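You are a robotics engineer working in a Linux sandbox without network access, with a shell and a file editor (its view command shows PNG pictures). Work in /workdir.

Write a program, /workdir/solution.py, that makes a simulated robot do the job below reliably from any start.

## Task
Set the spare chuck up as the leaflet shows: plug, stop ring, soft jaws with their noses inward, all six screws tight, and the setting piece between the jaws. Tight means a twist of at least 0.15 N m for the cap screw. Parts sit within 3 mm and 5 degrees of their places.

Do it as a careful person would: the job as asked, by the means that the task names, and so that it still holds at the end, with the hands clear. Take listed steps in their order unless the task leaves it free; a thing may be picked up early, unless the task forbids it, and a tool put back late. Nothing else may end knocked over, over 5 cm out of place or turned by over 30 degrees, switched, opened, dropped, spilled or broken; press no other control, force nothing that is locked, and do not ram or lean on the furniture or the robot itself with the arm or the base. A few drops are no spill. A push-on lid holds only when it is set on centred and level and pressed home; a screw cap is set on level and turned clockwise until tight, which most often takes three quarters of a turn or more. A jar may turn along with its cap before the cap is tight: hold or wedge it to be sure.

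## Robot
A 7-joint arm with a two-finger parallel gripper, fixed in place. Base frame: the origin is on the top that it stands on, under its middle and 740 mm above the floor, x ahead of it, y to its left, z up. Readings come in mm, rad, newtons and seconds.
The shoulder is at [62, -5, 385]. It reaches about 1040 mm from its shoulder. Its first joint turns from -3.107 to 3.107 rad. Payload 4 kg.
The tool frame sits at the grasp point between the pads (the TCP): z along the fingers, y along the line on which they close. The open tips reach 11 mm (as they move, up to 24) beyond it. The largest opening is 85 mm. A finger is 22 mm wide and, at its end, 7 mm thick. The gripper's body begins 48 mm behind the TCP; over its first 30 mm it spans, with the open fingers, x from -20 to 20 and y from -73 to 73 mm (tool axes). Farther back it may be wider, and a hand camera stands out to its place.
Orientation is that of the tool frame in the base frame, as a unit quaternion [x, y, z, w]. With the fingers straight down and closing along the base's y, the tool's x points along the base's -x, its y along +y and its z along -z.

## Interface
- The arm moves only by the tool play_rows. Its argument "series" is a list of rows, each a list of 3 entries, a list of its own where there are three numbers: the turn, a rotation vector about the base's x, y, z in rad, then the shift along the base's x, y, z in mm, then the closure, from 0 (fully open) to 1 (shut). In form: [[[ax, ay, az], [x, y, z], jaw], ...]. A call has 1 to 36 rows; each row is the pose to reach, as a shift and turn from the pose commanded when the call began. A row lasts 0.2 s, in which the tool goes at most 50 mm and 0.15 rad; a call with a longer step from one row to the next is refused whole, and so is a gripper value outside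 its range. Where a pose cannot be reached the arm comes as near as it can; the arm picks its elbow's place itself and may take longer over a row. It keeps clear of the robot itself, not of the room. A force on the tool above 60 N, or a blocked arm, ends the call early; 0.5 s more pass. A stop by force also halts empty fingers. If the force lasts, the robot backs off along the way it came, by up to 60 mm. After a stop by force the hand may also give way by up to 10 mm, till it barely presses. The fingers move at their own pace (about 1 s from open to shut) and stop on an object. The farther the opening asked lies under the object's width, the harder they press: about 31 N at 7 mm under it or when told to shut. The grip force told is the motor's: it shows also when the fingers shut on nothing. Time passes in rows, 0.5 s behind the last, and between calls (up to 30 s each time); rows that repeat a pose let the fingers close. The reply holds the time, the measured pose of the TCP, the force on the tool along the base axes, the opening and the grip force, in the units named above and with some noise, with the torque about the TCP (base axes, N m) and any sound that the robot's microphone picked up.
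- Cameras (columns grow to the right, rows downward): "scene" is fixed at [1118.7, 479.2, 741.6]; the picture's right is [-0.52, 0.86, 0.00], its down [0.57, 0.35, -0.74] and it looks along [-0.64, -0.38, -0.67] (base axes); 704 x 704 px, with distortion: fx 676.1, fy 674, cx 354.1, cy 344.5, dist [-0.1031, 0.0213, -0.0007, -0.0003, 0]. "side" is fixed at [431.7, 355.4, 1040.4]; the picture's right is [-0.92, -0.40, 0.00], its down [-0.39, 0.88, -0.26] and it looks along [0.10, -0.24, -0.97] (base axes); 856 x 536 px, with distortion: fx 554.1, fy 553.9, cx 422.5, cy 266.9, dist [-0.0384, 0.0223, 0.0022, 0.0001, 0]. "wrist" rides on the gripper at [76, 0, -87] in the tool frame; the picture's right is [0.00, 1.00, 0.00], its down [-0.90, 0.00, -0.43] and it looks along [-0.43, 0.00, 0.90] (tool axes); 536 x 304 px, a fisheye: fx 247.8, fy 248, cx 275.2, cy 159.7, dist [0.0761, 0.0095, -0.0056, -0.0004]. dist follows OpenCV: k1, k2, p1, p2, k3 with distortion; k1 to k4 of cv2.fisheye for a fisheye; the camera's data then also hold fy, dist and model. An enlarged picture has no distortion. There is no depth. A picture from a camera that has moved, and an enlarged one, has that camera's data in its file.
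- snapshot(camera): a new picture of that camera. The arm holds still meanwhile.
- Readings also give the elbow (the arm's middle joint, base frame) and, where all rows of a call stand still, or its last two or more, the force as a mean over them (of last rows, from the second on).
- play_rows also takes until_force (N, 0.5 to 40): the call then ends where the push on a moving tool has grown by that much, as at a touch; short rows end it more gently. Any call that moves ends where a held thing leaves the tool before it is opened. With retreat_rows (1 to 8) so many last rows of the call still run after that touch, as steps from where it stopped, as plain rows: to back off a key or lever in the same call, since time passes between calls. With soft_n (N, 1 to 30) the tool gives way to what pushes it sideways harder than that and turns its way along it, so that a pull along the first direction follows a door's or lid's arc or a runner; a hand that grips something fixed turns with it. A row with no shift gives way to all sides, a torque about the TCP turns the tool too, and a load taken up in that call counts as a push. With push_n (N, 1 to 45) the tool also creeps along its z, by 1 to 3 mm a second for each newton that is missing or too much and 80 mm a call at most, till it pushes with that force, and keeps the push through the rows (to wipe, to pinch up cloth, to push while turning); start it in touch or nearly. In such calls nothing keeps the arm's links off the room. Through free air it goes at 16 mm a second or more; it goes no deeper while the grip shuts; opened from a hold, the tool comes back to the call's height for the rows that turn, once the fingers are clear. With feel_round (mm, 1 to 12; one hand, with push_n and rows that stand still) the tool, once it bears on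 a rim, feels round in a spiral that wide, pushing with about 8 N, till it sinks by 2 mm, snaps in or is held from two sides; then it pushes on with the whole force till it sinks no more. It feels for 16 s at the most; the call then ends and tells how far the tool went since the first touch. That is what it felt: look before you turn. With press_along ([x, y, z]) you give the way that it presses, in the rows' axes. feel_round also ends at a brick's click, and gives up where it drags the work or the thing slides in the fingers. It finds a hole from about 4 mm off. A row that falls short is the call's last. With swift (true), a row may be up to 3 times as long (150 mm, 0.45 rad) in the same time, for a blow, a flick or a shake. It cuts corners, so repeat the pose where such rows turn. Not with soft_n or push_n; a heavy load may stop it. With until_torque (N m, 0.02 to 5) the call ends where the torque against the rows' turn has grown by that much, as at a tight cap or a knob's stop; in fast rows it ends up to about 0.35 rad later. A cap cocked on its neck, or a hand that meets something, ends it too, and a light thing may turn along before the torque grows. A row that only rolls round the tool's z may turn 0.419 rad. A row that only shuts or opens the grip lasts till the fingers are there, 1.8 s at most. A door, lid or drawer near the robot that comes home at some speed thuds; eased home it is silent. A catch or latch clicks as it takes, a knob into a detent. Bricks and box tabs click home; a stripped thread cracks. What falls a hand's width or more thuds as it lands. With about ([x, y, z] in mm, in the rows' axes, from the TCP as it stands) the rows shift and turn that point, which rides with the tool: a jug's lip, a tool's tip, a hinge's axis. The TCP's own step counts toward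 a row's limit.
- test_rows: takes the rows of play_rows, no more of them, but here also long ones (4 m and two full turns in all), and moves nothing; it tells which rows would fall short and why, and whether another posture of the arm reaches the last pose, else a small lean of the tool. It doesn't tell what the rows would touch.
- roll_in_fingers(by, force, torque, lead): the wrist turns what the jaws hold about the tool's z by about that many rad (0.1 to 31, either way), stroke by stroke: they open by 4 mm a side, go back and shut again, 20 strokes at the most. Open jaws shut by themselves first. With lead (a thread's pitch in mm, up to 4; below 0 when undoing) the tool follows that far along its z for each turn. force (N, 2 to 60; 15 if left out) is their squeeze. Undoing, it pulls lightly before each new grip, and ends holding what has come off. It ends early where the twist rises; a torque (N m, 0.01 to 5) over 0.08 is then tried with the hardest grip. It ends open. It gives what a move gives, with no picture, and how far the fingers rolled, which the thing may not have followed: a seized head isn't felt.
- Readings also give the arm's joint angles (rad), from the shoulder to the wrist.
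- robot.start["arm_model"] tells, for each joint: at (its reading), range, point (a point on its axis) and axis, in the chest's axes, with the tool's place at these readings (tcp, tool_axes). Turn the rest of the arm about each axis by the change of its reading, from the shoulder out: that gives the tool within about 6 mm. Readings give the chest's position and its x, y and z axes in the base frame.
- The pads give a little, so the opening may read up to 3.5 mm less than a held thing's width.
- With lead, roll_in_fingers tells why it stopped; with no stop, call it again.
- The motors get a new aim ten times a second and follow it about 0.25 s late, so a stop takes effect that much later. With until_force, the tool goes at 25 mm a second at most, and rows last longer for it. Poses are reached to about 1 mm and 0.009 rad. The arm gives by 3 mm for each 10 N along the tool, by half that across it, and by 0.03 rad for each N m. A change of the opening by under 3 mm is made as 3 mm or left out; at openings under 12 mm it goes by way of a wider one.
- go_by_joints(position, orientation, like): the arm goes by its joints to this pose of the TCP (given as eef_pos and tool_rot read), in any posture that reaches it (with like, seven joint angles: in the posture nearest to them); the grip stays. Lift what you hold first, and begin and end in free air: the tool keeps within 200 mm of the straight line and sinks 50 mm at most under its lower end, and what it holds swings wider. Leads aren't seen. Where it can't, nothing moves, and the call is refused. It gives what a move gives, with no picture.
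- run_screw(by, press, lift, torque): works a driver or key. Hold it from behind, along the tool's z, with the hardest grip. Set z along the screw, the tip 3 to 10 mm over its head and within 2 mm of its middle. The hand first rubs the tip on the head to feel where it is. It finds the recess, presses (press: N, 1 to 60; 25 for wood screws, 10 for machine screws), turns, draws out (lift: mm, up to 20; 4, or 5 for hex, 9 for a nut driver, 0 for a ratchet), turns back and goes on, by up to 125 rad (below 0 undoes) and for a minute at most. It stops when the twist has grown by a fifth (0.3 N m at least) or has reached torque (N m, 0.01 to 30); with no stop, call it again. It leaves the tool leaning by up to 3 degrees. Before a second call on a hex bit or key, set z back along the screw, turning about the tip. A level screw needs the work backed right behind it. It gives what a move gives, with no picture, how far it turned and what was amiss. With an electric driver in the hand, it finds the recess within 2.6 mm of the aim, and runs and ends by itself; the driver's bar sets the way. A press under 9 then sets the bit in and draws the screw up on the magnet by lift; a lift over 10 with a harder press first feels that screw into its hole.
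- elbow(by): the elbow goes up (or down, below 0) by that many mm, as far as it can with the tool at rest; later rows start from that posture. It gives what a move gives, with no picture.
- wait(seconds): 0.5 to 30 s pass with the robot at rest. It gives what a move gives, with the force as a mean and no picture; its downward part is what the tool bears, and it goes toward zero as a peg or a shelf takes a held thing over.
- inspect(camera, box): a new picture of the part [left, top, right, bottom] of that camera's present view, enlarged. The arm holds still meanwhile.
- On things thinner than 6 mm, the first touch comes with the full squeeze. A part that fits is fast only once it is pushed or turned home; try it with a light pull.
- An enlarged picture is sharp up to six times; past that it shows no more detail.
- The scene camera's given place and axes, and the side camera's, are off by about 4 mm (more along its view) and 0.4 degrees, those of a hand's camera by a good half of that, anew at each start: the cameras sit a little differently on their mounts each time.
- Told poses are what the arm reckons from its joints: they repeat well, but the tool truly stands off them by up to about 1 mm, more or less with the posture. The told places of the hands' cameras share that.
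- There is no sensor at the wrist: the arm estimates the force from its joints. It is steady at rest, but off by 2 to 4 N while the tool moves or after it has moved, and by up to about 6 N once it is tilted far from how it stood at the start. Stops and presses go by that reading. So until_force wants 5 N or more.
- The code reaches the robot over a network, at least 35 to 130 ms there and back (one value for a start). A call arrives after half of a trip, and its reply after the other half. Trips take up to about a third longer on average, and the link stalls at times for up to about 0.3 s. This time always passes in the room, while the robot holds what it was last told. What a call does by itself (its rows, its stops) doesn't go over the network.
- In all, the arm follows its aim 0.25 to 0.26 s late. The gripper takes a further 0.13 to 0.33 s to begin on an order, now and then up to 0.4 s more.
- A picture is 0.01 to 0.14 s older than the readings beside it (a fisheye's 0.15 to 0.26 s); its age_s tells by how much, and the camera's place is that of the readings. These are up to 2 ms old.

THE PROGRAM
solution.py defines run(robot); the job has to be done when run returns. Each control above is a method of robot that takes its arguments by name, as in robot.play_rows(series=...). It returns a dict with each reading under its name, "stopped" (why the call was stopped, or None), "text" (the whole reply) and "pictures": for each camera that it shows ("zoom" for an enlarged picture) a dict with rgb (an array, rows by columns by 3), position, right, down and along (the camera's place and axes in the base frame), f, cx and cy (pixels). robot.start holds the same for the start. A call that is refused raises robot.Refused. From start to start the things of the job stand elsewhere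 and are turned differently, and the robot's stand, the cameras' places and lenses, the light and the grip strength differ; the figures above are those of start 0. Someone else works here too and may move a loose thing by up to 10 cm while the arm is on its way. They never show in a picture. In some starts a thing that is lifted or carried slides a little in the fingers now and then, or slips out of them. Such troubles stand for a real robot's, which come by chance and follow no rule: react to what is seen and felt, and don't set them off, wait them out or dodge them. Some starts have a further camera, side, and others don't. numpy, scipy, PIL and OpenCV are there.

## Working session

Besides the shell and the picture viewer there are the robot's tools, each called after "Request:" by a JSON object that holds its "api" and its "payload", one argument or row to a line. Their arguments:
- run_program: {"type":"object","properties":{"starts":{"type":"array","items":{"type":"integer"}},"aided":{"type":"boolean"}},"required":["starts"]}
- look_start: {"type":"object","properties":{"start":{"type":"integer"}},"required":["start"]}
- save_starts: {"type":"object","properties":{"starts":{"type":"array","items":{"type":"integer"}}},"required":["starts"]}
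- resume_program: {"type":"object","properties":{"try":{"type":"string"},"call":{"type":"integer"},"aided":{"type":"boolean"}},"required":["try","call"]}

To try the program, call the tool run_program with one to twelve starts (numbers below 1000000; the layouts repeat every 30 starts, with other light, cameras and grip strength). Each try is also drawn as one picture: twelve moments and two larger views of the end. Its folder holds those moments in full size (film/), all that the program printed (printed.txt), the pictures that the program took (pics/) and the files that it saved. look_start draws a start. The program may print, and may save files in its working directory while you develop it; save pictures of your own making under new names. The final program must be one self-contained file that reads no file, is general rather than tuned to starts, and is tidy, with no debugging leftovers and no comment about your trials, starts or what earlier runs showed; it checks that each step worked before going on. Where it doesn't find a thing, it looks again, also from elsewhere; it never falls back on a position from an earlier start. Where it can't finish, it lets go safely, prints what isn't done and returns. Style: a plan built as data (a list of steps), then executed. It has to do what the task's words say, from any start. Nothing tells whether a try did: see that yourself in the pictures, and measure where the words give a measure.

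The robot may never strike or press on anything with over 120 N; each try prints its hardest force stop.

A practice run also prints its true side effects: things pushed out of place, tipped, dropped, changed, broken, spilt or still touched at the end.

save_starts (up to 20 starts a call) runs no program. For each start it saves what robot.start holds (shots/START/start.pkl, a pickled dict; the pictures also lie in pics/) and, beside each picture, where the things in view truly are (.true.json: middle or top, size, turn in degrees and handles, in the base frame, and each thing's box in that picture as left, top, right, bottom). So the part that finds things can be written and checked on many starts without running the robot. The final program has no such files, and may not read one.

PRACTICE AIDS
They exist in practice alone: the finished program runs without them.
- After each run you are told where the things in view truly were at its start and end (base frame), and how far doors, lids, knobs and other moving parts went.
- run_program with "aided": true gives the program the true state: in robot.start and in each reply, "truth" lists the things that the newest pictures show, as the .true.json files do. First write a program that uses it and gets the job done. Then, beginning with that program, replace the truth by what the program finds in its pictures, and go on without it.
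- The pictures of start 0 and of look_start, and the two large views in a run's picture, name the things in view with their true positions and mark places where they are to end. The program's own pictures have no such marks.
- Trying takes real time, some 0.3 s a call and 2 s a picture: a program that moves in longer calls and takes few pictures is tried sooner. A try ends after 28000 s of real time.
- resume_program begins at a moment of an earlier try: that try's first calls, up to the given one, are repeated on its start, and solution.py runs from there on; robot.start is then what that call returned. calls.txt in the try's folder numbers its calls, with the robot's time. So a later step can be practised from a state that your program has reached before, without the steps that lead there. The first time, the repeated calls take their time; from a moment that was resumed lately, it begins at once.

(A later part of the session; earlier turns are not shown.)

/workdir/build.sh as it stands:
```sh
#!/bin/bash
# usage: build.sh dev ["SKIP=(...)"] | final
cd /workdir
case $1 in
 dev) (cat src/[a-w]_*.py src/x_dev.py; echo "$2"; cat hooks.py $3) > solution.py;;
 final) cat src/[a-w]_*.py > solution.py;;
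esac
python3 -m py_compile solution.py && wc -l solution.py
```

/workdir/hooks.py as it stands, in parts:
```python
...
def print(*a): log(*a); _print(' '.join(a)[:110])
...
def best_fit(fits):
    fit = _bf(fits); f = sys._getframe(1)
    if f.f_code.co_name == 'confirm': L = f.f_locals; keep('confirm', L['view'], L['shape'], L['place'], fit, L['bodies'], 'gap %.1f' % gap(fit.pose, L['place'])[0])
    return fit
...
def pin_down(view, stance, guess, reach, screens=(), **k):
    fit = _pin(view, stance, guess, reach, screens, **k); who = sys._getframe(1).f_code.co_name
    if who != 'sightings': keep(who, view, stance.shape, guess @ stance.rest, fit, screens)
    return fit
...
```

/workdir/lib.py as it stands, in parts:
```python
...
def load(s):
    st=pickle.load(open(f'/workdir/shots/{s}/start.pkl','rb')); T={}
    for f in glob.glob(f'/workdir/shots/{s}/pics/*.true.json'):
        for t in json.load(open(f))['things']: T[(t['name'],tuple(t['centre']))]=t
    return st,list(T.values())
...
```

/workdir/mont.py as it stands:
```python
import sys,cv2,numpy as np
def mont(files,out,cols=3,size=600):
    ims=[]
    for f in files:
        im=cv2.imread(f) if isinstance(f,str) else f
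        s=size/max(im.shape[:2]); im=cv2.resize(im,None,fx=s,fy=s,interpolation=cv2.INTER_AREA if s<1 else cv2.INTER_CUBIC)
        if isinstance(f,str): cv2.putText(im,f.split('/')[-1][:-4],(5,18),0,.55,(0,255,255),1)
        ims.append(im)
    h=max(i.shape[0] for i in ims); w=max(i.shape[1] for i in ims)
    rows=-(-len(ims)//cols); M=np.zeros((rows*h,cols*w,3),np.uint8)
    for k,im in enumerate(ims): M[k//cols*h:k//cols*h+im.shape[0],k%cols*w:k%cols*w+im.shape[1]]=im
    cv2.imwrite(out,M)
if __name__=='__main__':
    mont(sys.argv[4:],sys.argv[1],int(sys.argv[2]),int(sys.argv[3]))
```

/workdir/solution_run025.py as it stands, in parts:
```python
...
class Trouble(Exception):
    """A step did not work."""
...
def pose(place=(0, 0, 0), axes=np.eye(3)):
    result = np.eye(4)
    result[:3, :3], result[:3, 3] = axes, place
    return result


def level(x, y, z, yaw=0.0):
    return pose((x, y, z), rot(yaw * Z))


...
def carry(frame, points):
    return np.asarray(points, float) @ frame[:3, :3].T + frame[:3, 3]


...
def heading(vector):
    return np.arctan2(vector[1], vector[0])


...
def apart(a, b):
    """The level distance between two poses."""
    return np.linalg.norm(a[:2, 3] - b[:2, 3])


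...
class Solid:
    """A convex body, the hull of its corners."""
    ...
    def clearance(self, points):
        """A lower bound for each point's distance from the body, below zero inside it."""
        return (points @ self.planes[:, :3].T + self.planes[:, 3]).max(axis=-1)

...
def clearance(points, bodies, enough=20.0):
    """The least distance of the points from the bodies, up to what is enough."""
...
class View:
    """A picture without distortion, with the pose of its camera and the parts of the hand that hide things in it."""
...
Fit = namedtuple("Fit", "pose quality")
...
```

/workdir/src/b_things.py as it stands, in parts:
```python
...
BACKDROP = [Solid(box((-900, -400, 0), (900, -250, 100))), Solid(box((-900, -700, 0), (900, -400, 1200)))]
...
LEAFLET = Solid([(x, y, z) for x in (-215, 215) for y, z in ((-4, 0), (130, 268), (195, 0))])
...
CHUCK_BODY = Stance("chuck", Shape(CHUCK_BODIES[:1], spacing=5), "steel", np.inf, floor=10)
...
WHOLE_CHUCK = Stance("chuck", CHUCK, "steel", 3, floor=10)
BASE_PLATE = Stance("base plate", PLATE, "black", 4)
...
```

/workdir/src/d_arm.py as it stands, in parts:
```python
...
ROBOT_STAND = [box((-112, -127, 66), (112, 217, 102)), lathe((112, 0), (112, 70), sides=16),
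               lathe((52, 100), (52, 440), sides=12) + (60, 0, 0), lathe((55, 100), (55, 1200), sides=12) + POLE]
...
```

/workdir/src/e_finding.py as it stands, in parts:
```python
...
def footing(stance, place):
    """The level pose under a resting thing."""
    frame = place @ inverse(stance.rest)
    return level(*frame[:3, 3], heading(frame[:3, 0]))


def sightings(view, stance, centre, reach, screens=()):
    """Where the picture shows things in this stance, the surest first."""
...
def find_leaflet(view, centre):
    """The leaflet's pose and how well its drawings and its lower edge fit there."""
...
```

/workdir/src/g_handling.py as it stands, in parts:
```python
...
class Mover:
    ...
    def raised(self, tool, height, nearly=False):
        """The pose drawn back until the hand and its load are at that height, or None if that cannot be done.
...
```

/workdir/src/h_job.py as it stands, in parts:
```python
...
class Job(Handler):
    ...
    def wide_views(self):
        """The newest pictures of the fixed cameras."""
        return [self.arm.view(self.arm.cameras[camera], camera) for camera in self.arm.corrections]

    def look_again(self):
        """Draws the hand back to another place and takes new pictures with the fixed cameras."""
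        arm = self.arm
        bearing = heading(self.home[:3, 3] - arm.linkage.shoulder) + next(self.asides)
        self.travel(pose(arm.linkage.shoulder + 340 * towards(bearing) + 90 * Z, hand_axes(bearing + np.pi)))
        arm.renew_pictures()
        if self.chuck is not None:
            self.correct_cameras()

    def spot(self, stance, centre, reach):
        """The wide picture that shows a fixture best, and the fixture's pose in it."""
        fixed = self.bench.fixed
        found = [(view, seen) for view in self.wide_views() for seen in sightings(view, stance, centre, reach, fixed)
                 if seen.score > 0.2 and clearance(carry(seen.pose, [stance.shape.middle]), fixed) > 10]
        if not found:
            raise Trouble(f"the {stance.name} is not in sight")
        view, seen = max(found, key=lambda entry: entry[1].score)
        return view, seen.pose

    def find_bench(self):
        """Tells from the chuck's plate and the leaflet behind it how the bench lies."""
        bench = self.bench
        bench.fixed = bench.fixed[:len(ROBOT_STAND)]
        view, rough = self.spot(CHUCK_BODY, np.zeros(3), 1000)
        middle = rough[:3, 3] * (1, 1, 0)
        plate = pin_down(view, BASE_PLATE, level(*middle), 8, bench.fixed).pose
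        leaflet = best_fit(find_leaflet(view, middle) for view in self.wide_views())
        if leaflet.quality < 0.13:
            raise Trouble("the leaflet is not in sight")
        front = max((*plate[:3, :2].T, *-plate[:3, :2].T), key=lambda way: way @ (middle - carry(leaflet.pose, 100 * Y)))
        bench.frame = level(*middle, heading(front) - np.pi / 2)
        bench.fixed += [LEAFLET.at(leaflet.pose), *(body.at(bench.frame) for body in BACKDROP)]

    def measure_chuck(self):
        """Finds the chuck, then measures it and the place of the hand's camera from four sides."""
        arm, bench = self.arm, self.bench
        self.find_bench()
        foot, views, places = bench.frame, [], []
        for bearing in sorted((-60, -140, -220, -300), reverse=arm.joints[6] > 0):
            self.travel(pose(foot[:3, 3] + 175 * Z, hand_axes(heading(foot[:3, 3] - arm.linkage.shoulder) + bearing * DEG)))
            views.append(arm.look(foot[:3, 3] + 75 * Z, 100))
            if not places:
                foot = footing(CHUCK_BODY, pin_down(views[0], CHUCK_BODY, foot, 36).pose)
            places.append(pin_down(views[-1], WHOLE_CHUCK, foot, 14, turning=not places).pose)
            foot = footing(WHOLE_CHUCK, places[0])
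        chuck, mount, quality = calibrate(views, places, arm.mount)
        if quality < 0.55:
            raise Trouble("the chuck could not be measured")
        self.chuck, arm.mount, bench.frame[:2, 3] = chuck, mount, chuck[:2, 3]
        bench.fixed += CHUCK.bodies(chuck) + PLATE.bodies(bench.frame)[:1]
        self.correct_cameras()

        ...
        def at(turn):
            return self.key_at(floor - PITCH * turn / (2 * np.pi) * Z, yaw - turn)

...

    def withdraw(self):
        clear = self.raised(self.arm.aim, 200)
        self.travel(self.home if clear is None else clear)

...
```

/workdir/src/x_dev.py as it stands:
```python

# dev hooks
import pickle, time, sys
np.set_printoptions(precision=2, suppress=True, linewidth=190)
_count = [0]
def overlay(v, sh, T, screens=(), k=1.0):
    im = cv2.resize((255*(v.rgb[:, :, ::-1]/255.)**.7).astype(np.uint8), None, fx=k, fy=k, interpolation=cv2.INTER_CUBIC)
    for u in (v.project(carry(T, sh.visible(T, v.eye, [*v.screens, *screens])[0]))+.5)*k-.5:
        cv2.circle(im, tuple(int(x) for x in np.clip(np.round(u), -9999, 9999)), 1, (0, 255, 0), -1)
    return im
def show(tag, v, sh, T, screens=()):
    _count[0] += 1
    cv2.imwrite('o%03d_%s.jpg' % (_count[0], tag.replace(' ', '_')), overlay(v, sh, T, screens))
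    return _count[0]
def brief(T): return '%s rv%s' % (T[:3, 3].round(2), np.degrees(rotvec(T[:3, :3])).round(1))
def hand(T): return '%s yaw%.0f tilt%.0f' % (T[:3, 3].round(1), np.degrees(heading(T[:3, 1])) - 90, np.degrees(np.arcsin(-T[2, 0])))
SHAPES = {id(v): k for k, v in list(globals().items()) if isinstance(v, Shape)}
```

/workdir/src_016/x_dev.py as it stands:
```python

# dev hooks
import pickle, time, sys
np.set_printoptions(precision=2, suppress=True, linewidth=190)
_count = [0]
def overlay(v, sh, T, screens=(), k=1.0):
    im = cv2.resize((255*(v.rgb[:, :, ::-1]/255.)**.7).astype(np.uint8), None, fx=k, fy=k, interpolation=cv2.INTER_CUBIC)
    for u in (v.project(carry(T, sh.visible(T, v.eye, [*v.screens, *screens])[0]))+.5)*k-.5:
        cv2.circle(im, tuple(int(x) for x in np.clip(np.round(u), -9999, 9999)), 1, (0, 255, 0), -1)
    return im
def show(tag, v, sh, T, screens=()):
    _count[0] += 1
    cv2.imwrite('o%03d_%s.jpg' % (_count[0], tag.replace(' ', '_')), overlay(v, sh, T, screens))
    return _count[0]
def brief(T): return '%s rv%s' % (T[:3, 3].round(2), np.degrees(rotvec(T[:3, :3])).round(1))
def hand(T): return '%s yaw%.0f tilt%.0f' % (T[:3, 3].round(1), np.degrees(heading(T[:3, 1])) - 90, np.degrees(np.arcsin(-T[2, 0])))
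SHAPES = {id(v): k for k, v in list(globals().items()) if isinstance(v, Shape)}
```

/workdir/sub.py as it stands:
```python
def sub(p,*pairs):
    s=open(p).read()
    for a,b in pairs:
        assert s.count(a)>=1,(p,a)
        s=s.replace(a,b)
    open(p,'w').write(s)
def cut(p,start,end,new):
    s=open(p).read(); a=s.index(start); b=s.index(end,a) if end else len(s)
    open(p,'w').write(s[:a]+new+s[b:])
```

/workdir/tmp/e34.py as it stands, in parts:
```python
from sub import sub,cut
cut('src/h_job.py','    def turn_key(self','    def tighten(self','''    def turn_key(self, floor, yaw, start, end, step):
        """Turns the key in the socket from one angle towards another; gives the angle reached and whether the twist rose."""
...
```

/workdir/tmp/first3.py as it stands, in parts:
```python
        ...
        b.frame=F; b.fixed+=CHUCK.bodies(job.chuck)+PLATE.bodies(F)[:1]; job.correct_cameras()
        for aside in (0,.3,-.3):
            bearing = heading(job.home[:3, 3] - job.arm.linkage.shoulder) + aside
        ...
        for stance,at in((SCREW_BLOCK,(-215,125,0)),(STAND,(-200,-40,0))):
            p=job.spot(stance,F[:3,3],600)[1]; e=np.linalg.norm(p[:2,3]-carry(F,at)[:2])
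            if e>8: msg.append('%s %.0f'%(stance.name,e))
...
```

```bash
cd /workdir && cat > tmp/a.py <<'E'
exec(open('/workdir/lib.py').read())
import os,time
ALL=sorted(int(d) for d in os.listdir('shots')); FR=pickle.load(open('tmp/FR.pkl','rb'))
cam=sys.argv[1]; G=[];B=[];t=time.time()
for s in ALL:
    st,T=load(s); v=View(st['pictures'][cam])
    c=[]
    for x in sightings(v,CHUCK_BODY,np.zeros(3),1000,[Solid(c) for c in ROBOT_STAND])[:3]:
        f=pin_down(v,WHOLE_CHUCK,footing(CHUCK_BODY,x.pose),10); p=pin_down(v,BASE_PLATE,footing(CHUCK_BODY,x.pose),8)
        c.append((round(apart(f.pose,FR[s%30])),round(f.quality,2),round(p.quality,2)))
    G.append((*map(float,max([q for e,*q in c if e<28],default=(0,0))),s)); B.append((*map(float,max([q for e,*q in c if e>=28],default=(0,0))),s))
print(cam,(time.time()-t)/110,'true',sorted(G)[:12],np.median([g[0] for g in G]),'\nfalse',sorted(B)[-8:],sorted(B,key=lambda b:b[1])[-5:])
E
(python3 tmp/a.py scene > tmp/o1 & python3 tmp/a.py side > tmp/o2; wait); cat tmp/o1 tmp/o2
```

```text
scene 2.0003705631602893 true [(0.54, 0.61, 7), (0.55, 0.63, 14), (0.57, 0.61, 27), (0.57, 0.68, 29), (0.57, 0.7, 26), (0.57, 0.75, 8), (0.57, 0.76, 23), (0.57, 0.78, 91), (0.57, 0.81, 131), (0.58, 0.69, 134), (0.58, 0.77, 76), (0.58, 0.77, 93)] 0.625 
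false [(0.38, 0.27, 108), (0.38, 0.3, 87), (0.39, 0.28, 13), (0.39, 0.3, 3), (0.39, 0.33, 24), (0.4, 0.34, 6), (0.41, 0.26, 121), (0.41, 0.29, 65)] [(0.28, 0.37, 77), (0.33, 0.38, 88), (0.32, 0.38, 138), (0.32, 0.4, 107), (0.27, 0.42, 124)]
side 1.896543095328591 true [(0.0, 0.0, 61), (0.0, 0.0, 82), (0.0, 0.0, 111), (0.18, 0.28, 101), (0.26, 0.41, 100), (0.29, 0.21, 57), (0.37, 0.38, 78), (0.39, 0.47, 13), (0.4, 0.46, 24), (0.46, 0.56, 93), (0.5, 0.34, 0), (0.5, 0.54, 125)] 0.7 
false [(0.42, 0.3, 90), (0.42, 0.33, 17), (0.42, 0.36, 79), (0.42, 0.43, 103), (0.43, 0.24, 72), (0.44, 0.33, 121), (0.45, 0.32, 14), (0.48, 0.37, 82)] [(0.31, 0.37, 112), (0.33, 0.39, 85), (0.34, 0.4, 124), (0.42, 0.43, 103), (0.36, 0.47, 120)]
```

```bash
cd /workdir && cat > tmp/e.py <<'E'
from sub import *
cut('src/h_job.py','''    def spot(self, stance''','''    def measure_chuck(self''','''    def spot(self, stance):
        """The pose of a fixture, from the wide picture that shows it best."""
        fixed = self.bench.fixed
        found = [seen for view in self.wide_views() for seen in sightings(view, stance, self.bench.frame[:3, 3], 600, fixed)
                 if seen.score > 0.2 and clearance(carry(seen.pose, [stance.shape.middle]), fixed) > 10]
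        if not found:
            raise Trouble(f"the {stance.name} is not in sight")
        return max(found, key=lambda seen: seen.score).pose

    def find_bench(self):
        """Tells from the chuck's plate and the leaflet behind it how the bench lies."""
        bench, views = self.bench, self.wide_views()
        bench.fixed = bench.fixed[:len(ROBOT_STAND)]
        pairs = [[pin_down(view, stance, footing(CHUCK_BODY, seen.pose), 10) for stance in (WHOLE_CHUCK, BASE_PLATE)]
                 for view in views for seen in sightings(view, CHUCK_BODY, np.zeros(3), 1000, bench.fixed)[:3]]
        chuck, plate = max(pairs, key=lambda pair: pair[0].quality + pair[1].quality, default=[Fit(None, 0.0)] * 2)
        if chuck.quality + plate.quality < 1:
            raise Trouble("the chuck is not in sight")
        middle = chuck.pose[:3, 3] * (1, 1, 0)
        leaflet = best_fit(find_leaflet(view, middle) for view in views)
        if leaflet.quality < 0.13:
            raise Trouble("the leaflet is not in sight")
        front = max((*plate.pose[:3, :2].T, *-plate.pose[:3, :2].T), key=lambda way: way @ (middle - carry(leaflet.pose, 100 * Y)))
        bench.frame = level(*middle, heading(front) - np.pi / 2)
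        bench.fixed += [LEAFLET.at(leaflet.pose), *(body.at(bench.frame) for body in BACKDROP)]

''')
sub('src/h_job.py',('''        bench = self.bench
        _, rough = self.spot(stance, bench.frame[:3, 3], 600)
''','''        bench, rough = self.bench, self.spot(stance)
'''))
sub('tmp/first3.py',("job.spot(stance,F[:3,3],600)[1]","job.spot(stance)"),("""        for aside in (0,.3,-.3):""","""        L=LEAFLET.at(pickle.load(open('tmp/frame%d.pkl'%(48 if s%30==18 else s%30),'rb'))[1]); e=np.abs(L.corners-b.fixed[4].corners).max()
        if e>28: msg.append('leaf %.0f'%e)
        for aside in ():"""))
E
PYTHONPATH=$PYTHONPATH:/workdir python3 tmp/e.py
time (python3 tmp/first3.py 0 > tmp/o1 & python3 tmp/first3.py 1 > tmp/o2; wait); cat tmp/o1 tmp/o2 | cut -c1-200 | tr '\n' ' '
python3 - <<'E'
import pickle
R={**pickle.load(open('/workdir/tmp/first0.pkl','rb')),**pickle.load(open('/workdir/tmp/first1.pkl','rb'))}
print(sorted((float(r['scene','leaf'][2]),s) for s,r in R.items())[:8])
E
```

```text
57 ['key stand 49'] 105 ['key stand 10'] 111 ['frame 8 2.1'] 74 ['frame 24 0.0'] 86 ['leaf 32'] 106 ['room 14'] 120 ['leaf 29'] 122 ['the key stand is not in sight'] 128 ['key stand 12'] 134 ['room 7'] [(0.14, 94), (0.21, 95), (0.24, 99), (0.3, 17), (0.55, 109), (0.67, 88), (0.69, 93), (0.72, 114)]
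real	4m46.110s
user	8m42.072s
sys	0m7.777s
```

```bash
cd /workdir && cat > tmp/a.py <<'E'
exec(open('/workdir/lib.py').read())
FR=pickle.load(open('tmp/FR.pkl','rb'))
PAL=np.array([(80,110,150),(230,230,230),(200,80,0),(0,0,255),(0,140,255),(0,220,220),(0,160,0),(0,0,0)],np.uint8)
ims=[]
for s in (94,17,95,99,109):
    st,T=load(s); v=View(st['pictures']['scene'])
    print(s,find_leaflet(v,FR[s%30][:3,3]).quality)
    if s in(94,17): ims+=[v.rgb[...,::-1],PAL[v.colours]]
cv2.imwrite('tmp/v.png',cv2.resize(np.hstack(ims),None,fx=.5,fy=.5,interpolation=cv2.INTER_AREA))
E
python3 tmp/a.py
```

```text
94 0.1380822109988777
17 0.2972883597883599
95 1.0
99 1.0
109 0.5512415824915827
```

View /workdir/tmp/v.png

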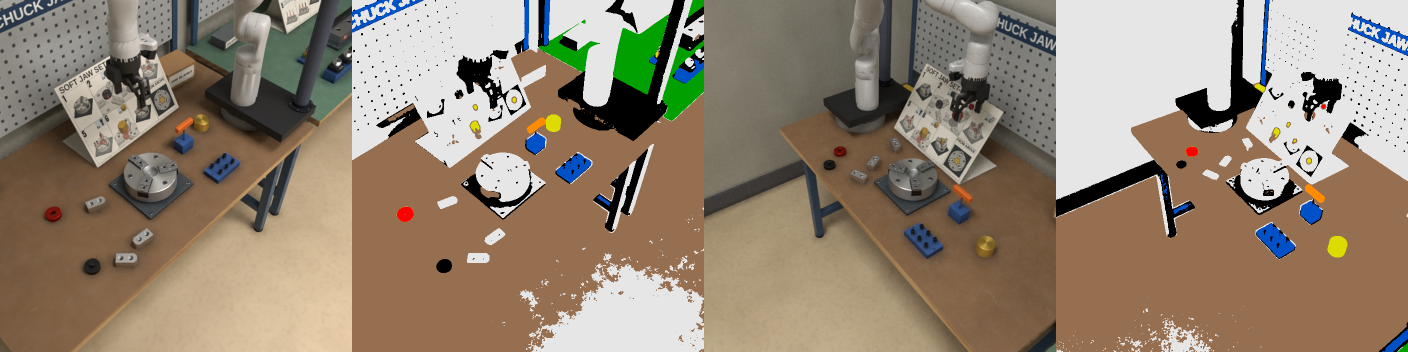

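```bash
cd /workdir && cat > tmp/e.py <<'E'
from sub import *
sub('src/h_job.py',("leaflet.quality < 0.13","leaflet.quality < 0.25"),
('''        arm = self.arm
        bearing = heading(self.home''','''        arm = self.arm
        self.withdraw(330)
        bearing = heading(self.home'''),
('''    def withdraw(self):
        clear = self.raised(self.arm.aim, 200)
''','''    def withdraw(self, height=200):
        clear = self.raised(self.arm.aim, height)
'''))
E
PYTHONPATH=$PYTHONPATH:/workdir python3 tmp/e.py; ./build.sh dev "NOSIDE=True; SKIP=('in screw','tighten','take the key','key back','jaw ','ring on','piece between')"
```

```text
2139 solution.py
```

Request:
{"api": "run_program", "payload": {
  "starts": [57,94,122,134,109,74]
}}

```text
start 57: the program ran to its end; ended at 94 s after 44 calls; force stops 0; side effects: none; picture: runs/033_start57/film.png
truly, at the start (base frame, mm): bore plug middle [906.0, 53.0, 15.0], turned 95.0 degrees; stop ring middle [842.0, -110.0, 8.0], turned 34.0 degrees; setting piece middle [216.0, -101.0, 20.0], turned -6.0 degrees; soft jaw middle [711.0, 139.0, 14.0], turned -29.0 degrees; soft jaw middle [672.0, 79.0, 14.0], turned -177.0 degrees; soft jaw middle [749.0, 57.0, 14.0], turned -9.0 degrees; cap screw middle [337.0, 133.0, 23.0], turned 0.0 degrees; cap screw middle [305.0, 133.0, 23.0], turned 0.0 degrees; cap screw middle [273.0, 133.0, 23.0], turned 0.0 degrees; cap screw middle [337.0, 97.0, 23.0], turned 0.0 degrees; cap screw middle [305.0, 97.0, 23.0], turned 0.0 degrees; cap screw middle [273.0, 97.0, 23.0], turned 0.0 degrees; t-handle hex key middle [320.0, -50.0, 64.0], turned 180.0 degrees
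truly, at the end (base frame, mm): bore plug middle [520.0, -10.0, 69.0], turned -98.0 degrees; stop ring middle [842.0, -110.0, 8.0], turned 34.0 degrees; setting piece middle [216.0, -101.0, 20.0], turned -6.0 degrees; soft jaw middle [711.0, 139.0, 14.0], turned -29.0 degrees; soft jaw middle [672.0, 79.0, 14.0], turned -177.0 degrees; soft jaw middle [749.0, 57.0, 14.0], turned -9.0 degrees; cap screw middle [337.0, 133.0, 23.0], turned 0.0 degrees; cap screw middle [305.0, 133.0, 23.0], turned 0.0 degrees; cap screw middle [273.0, 133.0, 23.0], turned 0.0 degrees; cap screw middle [337.0, 97.0, 23.0], turned 0.0 degrees; cap screw middle [305.0, 97.0, 23.0], turned 0.0 degrees; cap screw middle [273.0, 97.0, 23.0], turned 0.0 degrees; t-handle hex key middle [320.0, -50.0, 64.0], turned 180.0 degrees; leaflet middle [630.0, -319.0, 133.0], turned -177.0 degrees
Trying to measure the key's stand: the key stand could not be measured.
The chuck is set up.

start 94: the program ran to its end; ended at 109 s after 42 calls; force stops 0; side effects: none; picture: runs/033_start94/film.png
truly, at the start (base frame, mm): bore plug middle [848.0, 88.0, 15.0], turned 81.0 degrees; stop ring middle [817.0, -142.0, 8.0], turned 3.0 degrees; setting piece middle [196.0, -76.0, 20.0], turned -13.0 degrees; soft jaw middle [768.0, 146.0, 14.0], turned -45.0 degrees; soft jaw middle [689.0, 128.0, 14.0], turned 176.0 degrees; soft jaw middle [703.0, -71.0, 14.0], turned -20.0 degrees; cap screw middle [337.0, 133.0, 23.0], turned 0.0 degrees; cap screw middle [305.0, 133.0, 23.0], turned 0.0 degrees; cap screw middle [273.0, 133.0, 23.0], turned 0.0 degrees; cap screw middle [337.0, 97.0, 23.0], turned 0.0 degrees; cap screw middle [305.0, 97.0, 23.0], turned 0.0 degrees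; cap screw middle [273.0, 97.0, 23.0], turned 0.0 degrees; t-handle hex key middle [320.0, -50.0, 64.0], turned 180.0 degrees; leaflet middle [390.0, -299.0, 133.0], turned -178.0 degrees
truly, at the end (base frame, mm): bore plug middle [520.0, -10.0, 69.0], turned -87.0 degrees; stop ring middle [817.0, -142.0, 8.0], turned 3.0 degrees; setting piece middle [196.0, -76.0, 20.0], turned -13.0 degrees; soft jaw middle [768.0, 146.0, 14.0], turned -45.0 degrees; soft jaw middle [689.0, 128.0, 14.0], turned 176.0 degrees; soft jaw middle [703.0, -71.0, 14.0], turned -20.0 degrees; cap screw middle [337.0, 133.0, 23.0], turned 0.0 degrees; cap screw middle [305.0, 133.0, 23.0], turned 0.0 degrees; cap screw middle [273.0, 133.0, 23.0], turned 0.0 degrees; cap screw middle [337.0, 97.0, 23.0], turned 0.0 degrees; cap screw middle [305.0, 97.0, 23.0], turned 0.0 degrees; cap screw middle [273.0, 97.0, 23.0], turned 0.0 degrees; t-handle hex key middle [320.0, -50.0, 64.0], turned 180.0 degrees; leaflet middle [390.0, -299.0, 133.0], turned -178.0 degrees
Trying to measure the chuck: the leaflet is not in sight.
The chuck is set up.

start 122: the program ran to its end; ended at 90 s after 40 calls; force stops 0; side effects: none; picture: runs/033_start122/film.png
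truly, at the start (base frame, mm): bore plug middle [559.0, 652.0, 15.0], turned 72.0 degrees; stop ring middle [667.0, 495.0, 8.0], turned 16.0 degrees; setting piece middle [194.0, 60.0, 20.0], turned 26.0 degrees; soft jaw middle [444.0, 521.0, 14.0], turned 68.0 degrees; soft jaw middle [541.0, 516.0, 14.0], turned -134.0 degrees; soft jaw middle [592.0, 386.0, 14.0], turned -31.0 degrees; cap screw middle [180.0, 297.0, 23.0], turned 45.0 degrees; cap screw middle [157.0, 274.0, 23.0], turned 45.0 degrees; cap screw middle [134.0, 252.0, 23.0], turned 45.0 degrees; cap screw middle [205.0, 271.0, 23.0], turned 45.0 degrees; cap screw middle [182.0, 249.0, 23.0], turned 45.0 degrees; cap screw middle [160.0, 226.0, 23.0], turned 45.0 degrees; t-handle hex key middle [297.0, 155.0, 64.0], turned -135.0 degrees; leaflet middle [636.0, 169.0, 133.0], turned -139.0 degrees
truly, at the end (base frame, mm): bore plug middle [410.0, 326.0, 69.0], turned -95.0 degrees; stop ring middle [667.0, 495.0, 8.0], turned 16.0 degrees; setting piece middle [194.0, 60.0, 20.0], turned 26.0 degrees; soft jaw middle [444.0, 521.0, 14.0], turned 68.0 degrees; soft jaw middle [541.0, 516.0, 14.0], turned -134.0 degrees; soft jaw middle [592.0, 386.0, 14.0], turned -31.0 degrees; cap screw middle [180.0, 297.0, 23.0], turned 45.0 degrees; cap screw middle [157.0, 274.0, 23.0], turned 45.0 degrees; cap screw middle [134.0, 252.0, 23.0], turned 45.0 degrees; cap screw middle [205.0, 271.0, 23.0], turned 45.0 degrees; cap screw middle [182.0, 249.0, 23.0], turned 45.0 degrees; cap screw middle [160.0, 226.0, 23.0], turned 45.0 degrees; t-handle hex key middle [297.0, 155.0, 64.0], turned -135.0 degrees; leaflet middle [636.0, 169.0, 133.0], turned -139.0 degrees
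Trying to measure the key's stand: the key stand is not in sight.
The chuck is set up.

start 134: the program ran to its end; ended at 107 s after 65 calls; force stops 0; side effects: none; picture: runs/033_start134/film.png
truly, at the start (base frame, mm): bore plug middle [445.0, 679.0, 15.0], turned 42.0 degrees; stop ring middle [576.0, 647.0, 8.0], turned 48.0 degrees; setting piece middle [195.0, 130.0, 20.0], turned 43.0 degrees; soft jaw middle [323.0, 619.0, 14.0], turned 60.0 degrees; soft jaw middle [401.0, 558.0, 14.0], turned -117.0 degrees; soft jaw middle [500.0, 514.0, 14.0], turned -171.0 degrees; cap screw middle [109.0, 368.0, 23.0], turned 45.0 degrees; cap screw middle [86.0, 345.0, 23.0], turned 45.0 degrees; cap screw middle [64.0, 322.0, 23.0], turned 45.0 degrees; cap screw middle [134.0, 342.0, 23.0], turned 45.0 degrees; cap screw middle [112.0, 320.0, 23.0], turned 45.0 degrees; cap screw middle [89.0, 297.0, 23.0], turned 45.0 degrees; leaflet middle [538.0, 210.0, 133.0], turned -119.0 degrees; t-handle hex key middle [226.0, 226.0, 64.0], turned -135.0 degrees
truly, at the end (base frame, mm): bore plug middle [339.0, 396.0, 69.0], turned 32.0 degrees; stop ring middle [576.0, 647.0, 8.0], turned 48.0 degrees; setting piece middle [195.0, 130.0, 20.0], turned 43.0 degrees; soft jaw middle [323.0, 619.0, 14.0], turned 60.0 degrees; soft jaw middle [401.0, 558.0, 14.0], turned -117.0 degrees; soft jaw middle [500.0, 514.0, 14.0], turned -171.0 degrees; cap screw middle [109.0, 368.0, 23.0], turned 45.0 degrees; cap screw middle [86.0, 345.0, 23.0], turned 45.0 degrees; cap screw middle [64.0, 322.0, 23.0], turned 45.0 degrees; cap screw middle [134.0, 342.0, 23.0], turned 45.0 degrees; cap screw middle [112.0, 320.0, 23.0], turned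 45.0 degrees; cap screw middle [89.0, 297.0, 23.0], turned 45.0 degrees; t-handle hex key middle [226.0, 226.0, 64.0], turned -135.0 degrees; leaflet middle [538.0, 210.0, 133.0], turned -119.0 degrees
The chuck is set up.

start 109: the program ran to its end; ended at 72 s after 38 calls; force stops 0; side effects: none; picture: runs/033_start109/film.png
truly, at the start (base frame, mm): bore plug middle [835.0, 65.0, 15.0], turned 22.0 degrees; stop ring middle [877.0, -22.0, 8.0], turned -5.0 degrees; setting piece middle [174.0, 55.0, 20.0], turned -32.0 degrees; soft jaw middle [736.0, 155.0, 14.0], turned 18.0 degrees; soft jaw middle [683.0, 50.0, 14.0], turned -145.0 degrees; soft jaw middle [678.0, -27.0, 14.0], turned 134.0 degrees; cap screw middle [337.0, 133.0, 23.0], turned 0.0 degrees; cap screw middle [305.0, 133.0, 23.0], turned 0.0 degrees; cap screw middle [273.0, 133.0, 23.0], turned 0.0 degrees; cap screw middle [337.0, 97.0, 23.0], turned 0.0 degrees; cap screw middle [305.0, 97.0, 23.0], turned 0.0 degrees; cap screw middle [273.0, 97.0, 23.0], turned 0.0 degrees; t-handle hex key middle [320.0, -50.0, 64.0], turned 180.0 degrees
truly, at the end (base frame, mm): bore plug middle [521.0, -10.0, 69.0], turned 24.0 degrees; stop ring middle [877.0, -22.0, 8.0], turned -5.0 degrees; setting piece middle [174.0, 55.0, 20.0], turned -32.0 degrees; soft jaw middle [736.0, 155.0, 14.0], turned 18.0 degrees; soft jaw middle [683.0, 50.0, 14.0], turned -145.0 degrees; soft jaw middle [678.0, -27.0, 14.0], turned 134.0 degrees; cap screw middle [337.0, 133.0, 23.0], turned 0.0 degrees; cap screw middle [305.0, 133.0, 23.0], turned 0.0 degrees; cap screw middle [273.0, 133.0, 23.0], turned 0.0 degrees; cap screw middle [337.0, 97.0, 23.0], turned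 0.0 degrees; cap screw middle [305.0, 97.0, 23.0], turned 0.0 degrees; cap screw middle [273.0, 97.0, 23.0], turned 0.0 degrees; t-handle hex key middle [320.0, -50.0, 64.0], turned 180.0 degrees; leaflet middle [603.0, -272.0, 133.0], turned 173.0 degrees
The chuck is set up.

start 74: the program ran to its end; ended at 82 s after 43 calls; force stops 0; side effects: none; picture: runs/033_start74/film.png
truly, at the start (base frame, mm): bore plug middle [445.0, 679.0, 15.0], turned 42.0 degrees; stop ring middle [575.0, 647.0, 8.0], turned 48.0 degrees; setting piece middle [195.0, 130.0, 20.0], turned 43.0 degrees; soft jaw middle [323.0, 619.0, 14.0], turned 60.0 degrees; soft jaw middle [401.0, 558.0, 14.0], turned -117.0 degrees; soft jaw middle [500.0, 514.0, 14.0], turned -171.0 degrees; cap screw middle [109.0, 368.0, 23.0], turned 45.0 degrees; cap screw middle [86.0, 345.0, 23.0], turned 45.0 degrees; cap screw middle [64.0, 322.0, 23.0], turned 45.0 degrees; cap screw middle [134.0, 342.0, 23.0], turned 45.0 degrees; cap screw middle [112.0, 320.0, 23.0], turned 45.0 degrees; cap screw middle [89.0, 297.0, 23.0], turned 45.0 degrees; leaflet middle [538.0, 210.0, 133.0], turned -119.0 degrees; t-handle hex key middle [226.0, 226.0, 64.0], turned -135.0 degrees
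truly, at the end (base frame, mm): bore plug middle [339.0, 396.0, 69.0], turned 36.0 degrees; stop ring middle [575.0, 647.0, 8.0], turned 48.0 degrees; setting piece middle [195.0, 130.0, 20.0], turned 43.0 degrees; soft jaw middle [323.0, 619.0, 14.0], turned 60.0 degrees; soft jaw middle [401.0, 558.0, 14.0], turned -117.0 degrees; soft jaw middle [500.0, 514.0, 14.0], turned -171.0 degrees; cap screw middle [109.0, 368.0, 23.0], turned 45.0 degrees; cap screw middle [86.0, 345.0, 23.0], turned 45.0 degrees; cap screw middle [64.0, 322.0, 23.0], turned 45.0 degrees; cap screw middle [134.0, 342.0, 23.0], turned 45.0 degrees; cap screw middle [112.0, 320.0, 23.0], turned 45.0 degrees; cap screw middle [89.0, 297.0, 23.0], turned 45.0 degrees; t-handle hex key middle [226.0, 226.0, 64.0], turned -135.0 degrees; leaflet middle [538.0, 210.0, 133.0], turned -119.0 degrees
The chuck is set up.
```

```bash
cd /workdir && ./build.sh dev
```

```text
2139 solution.py
```

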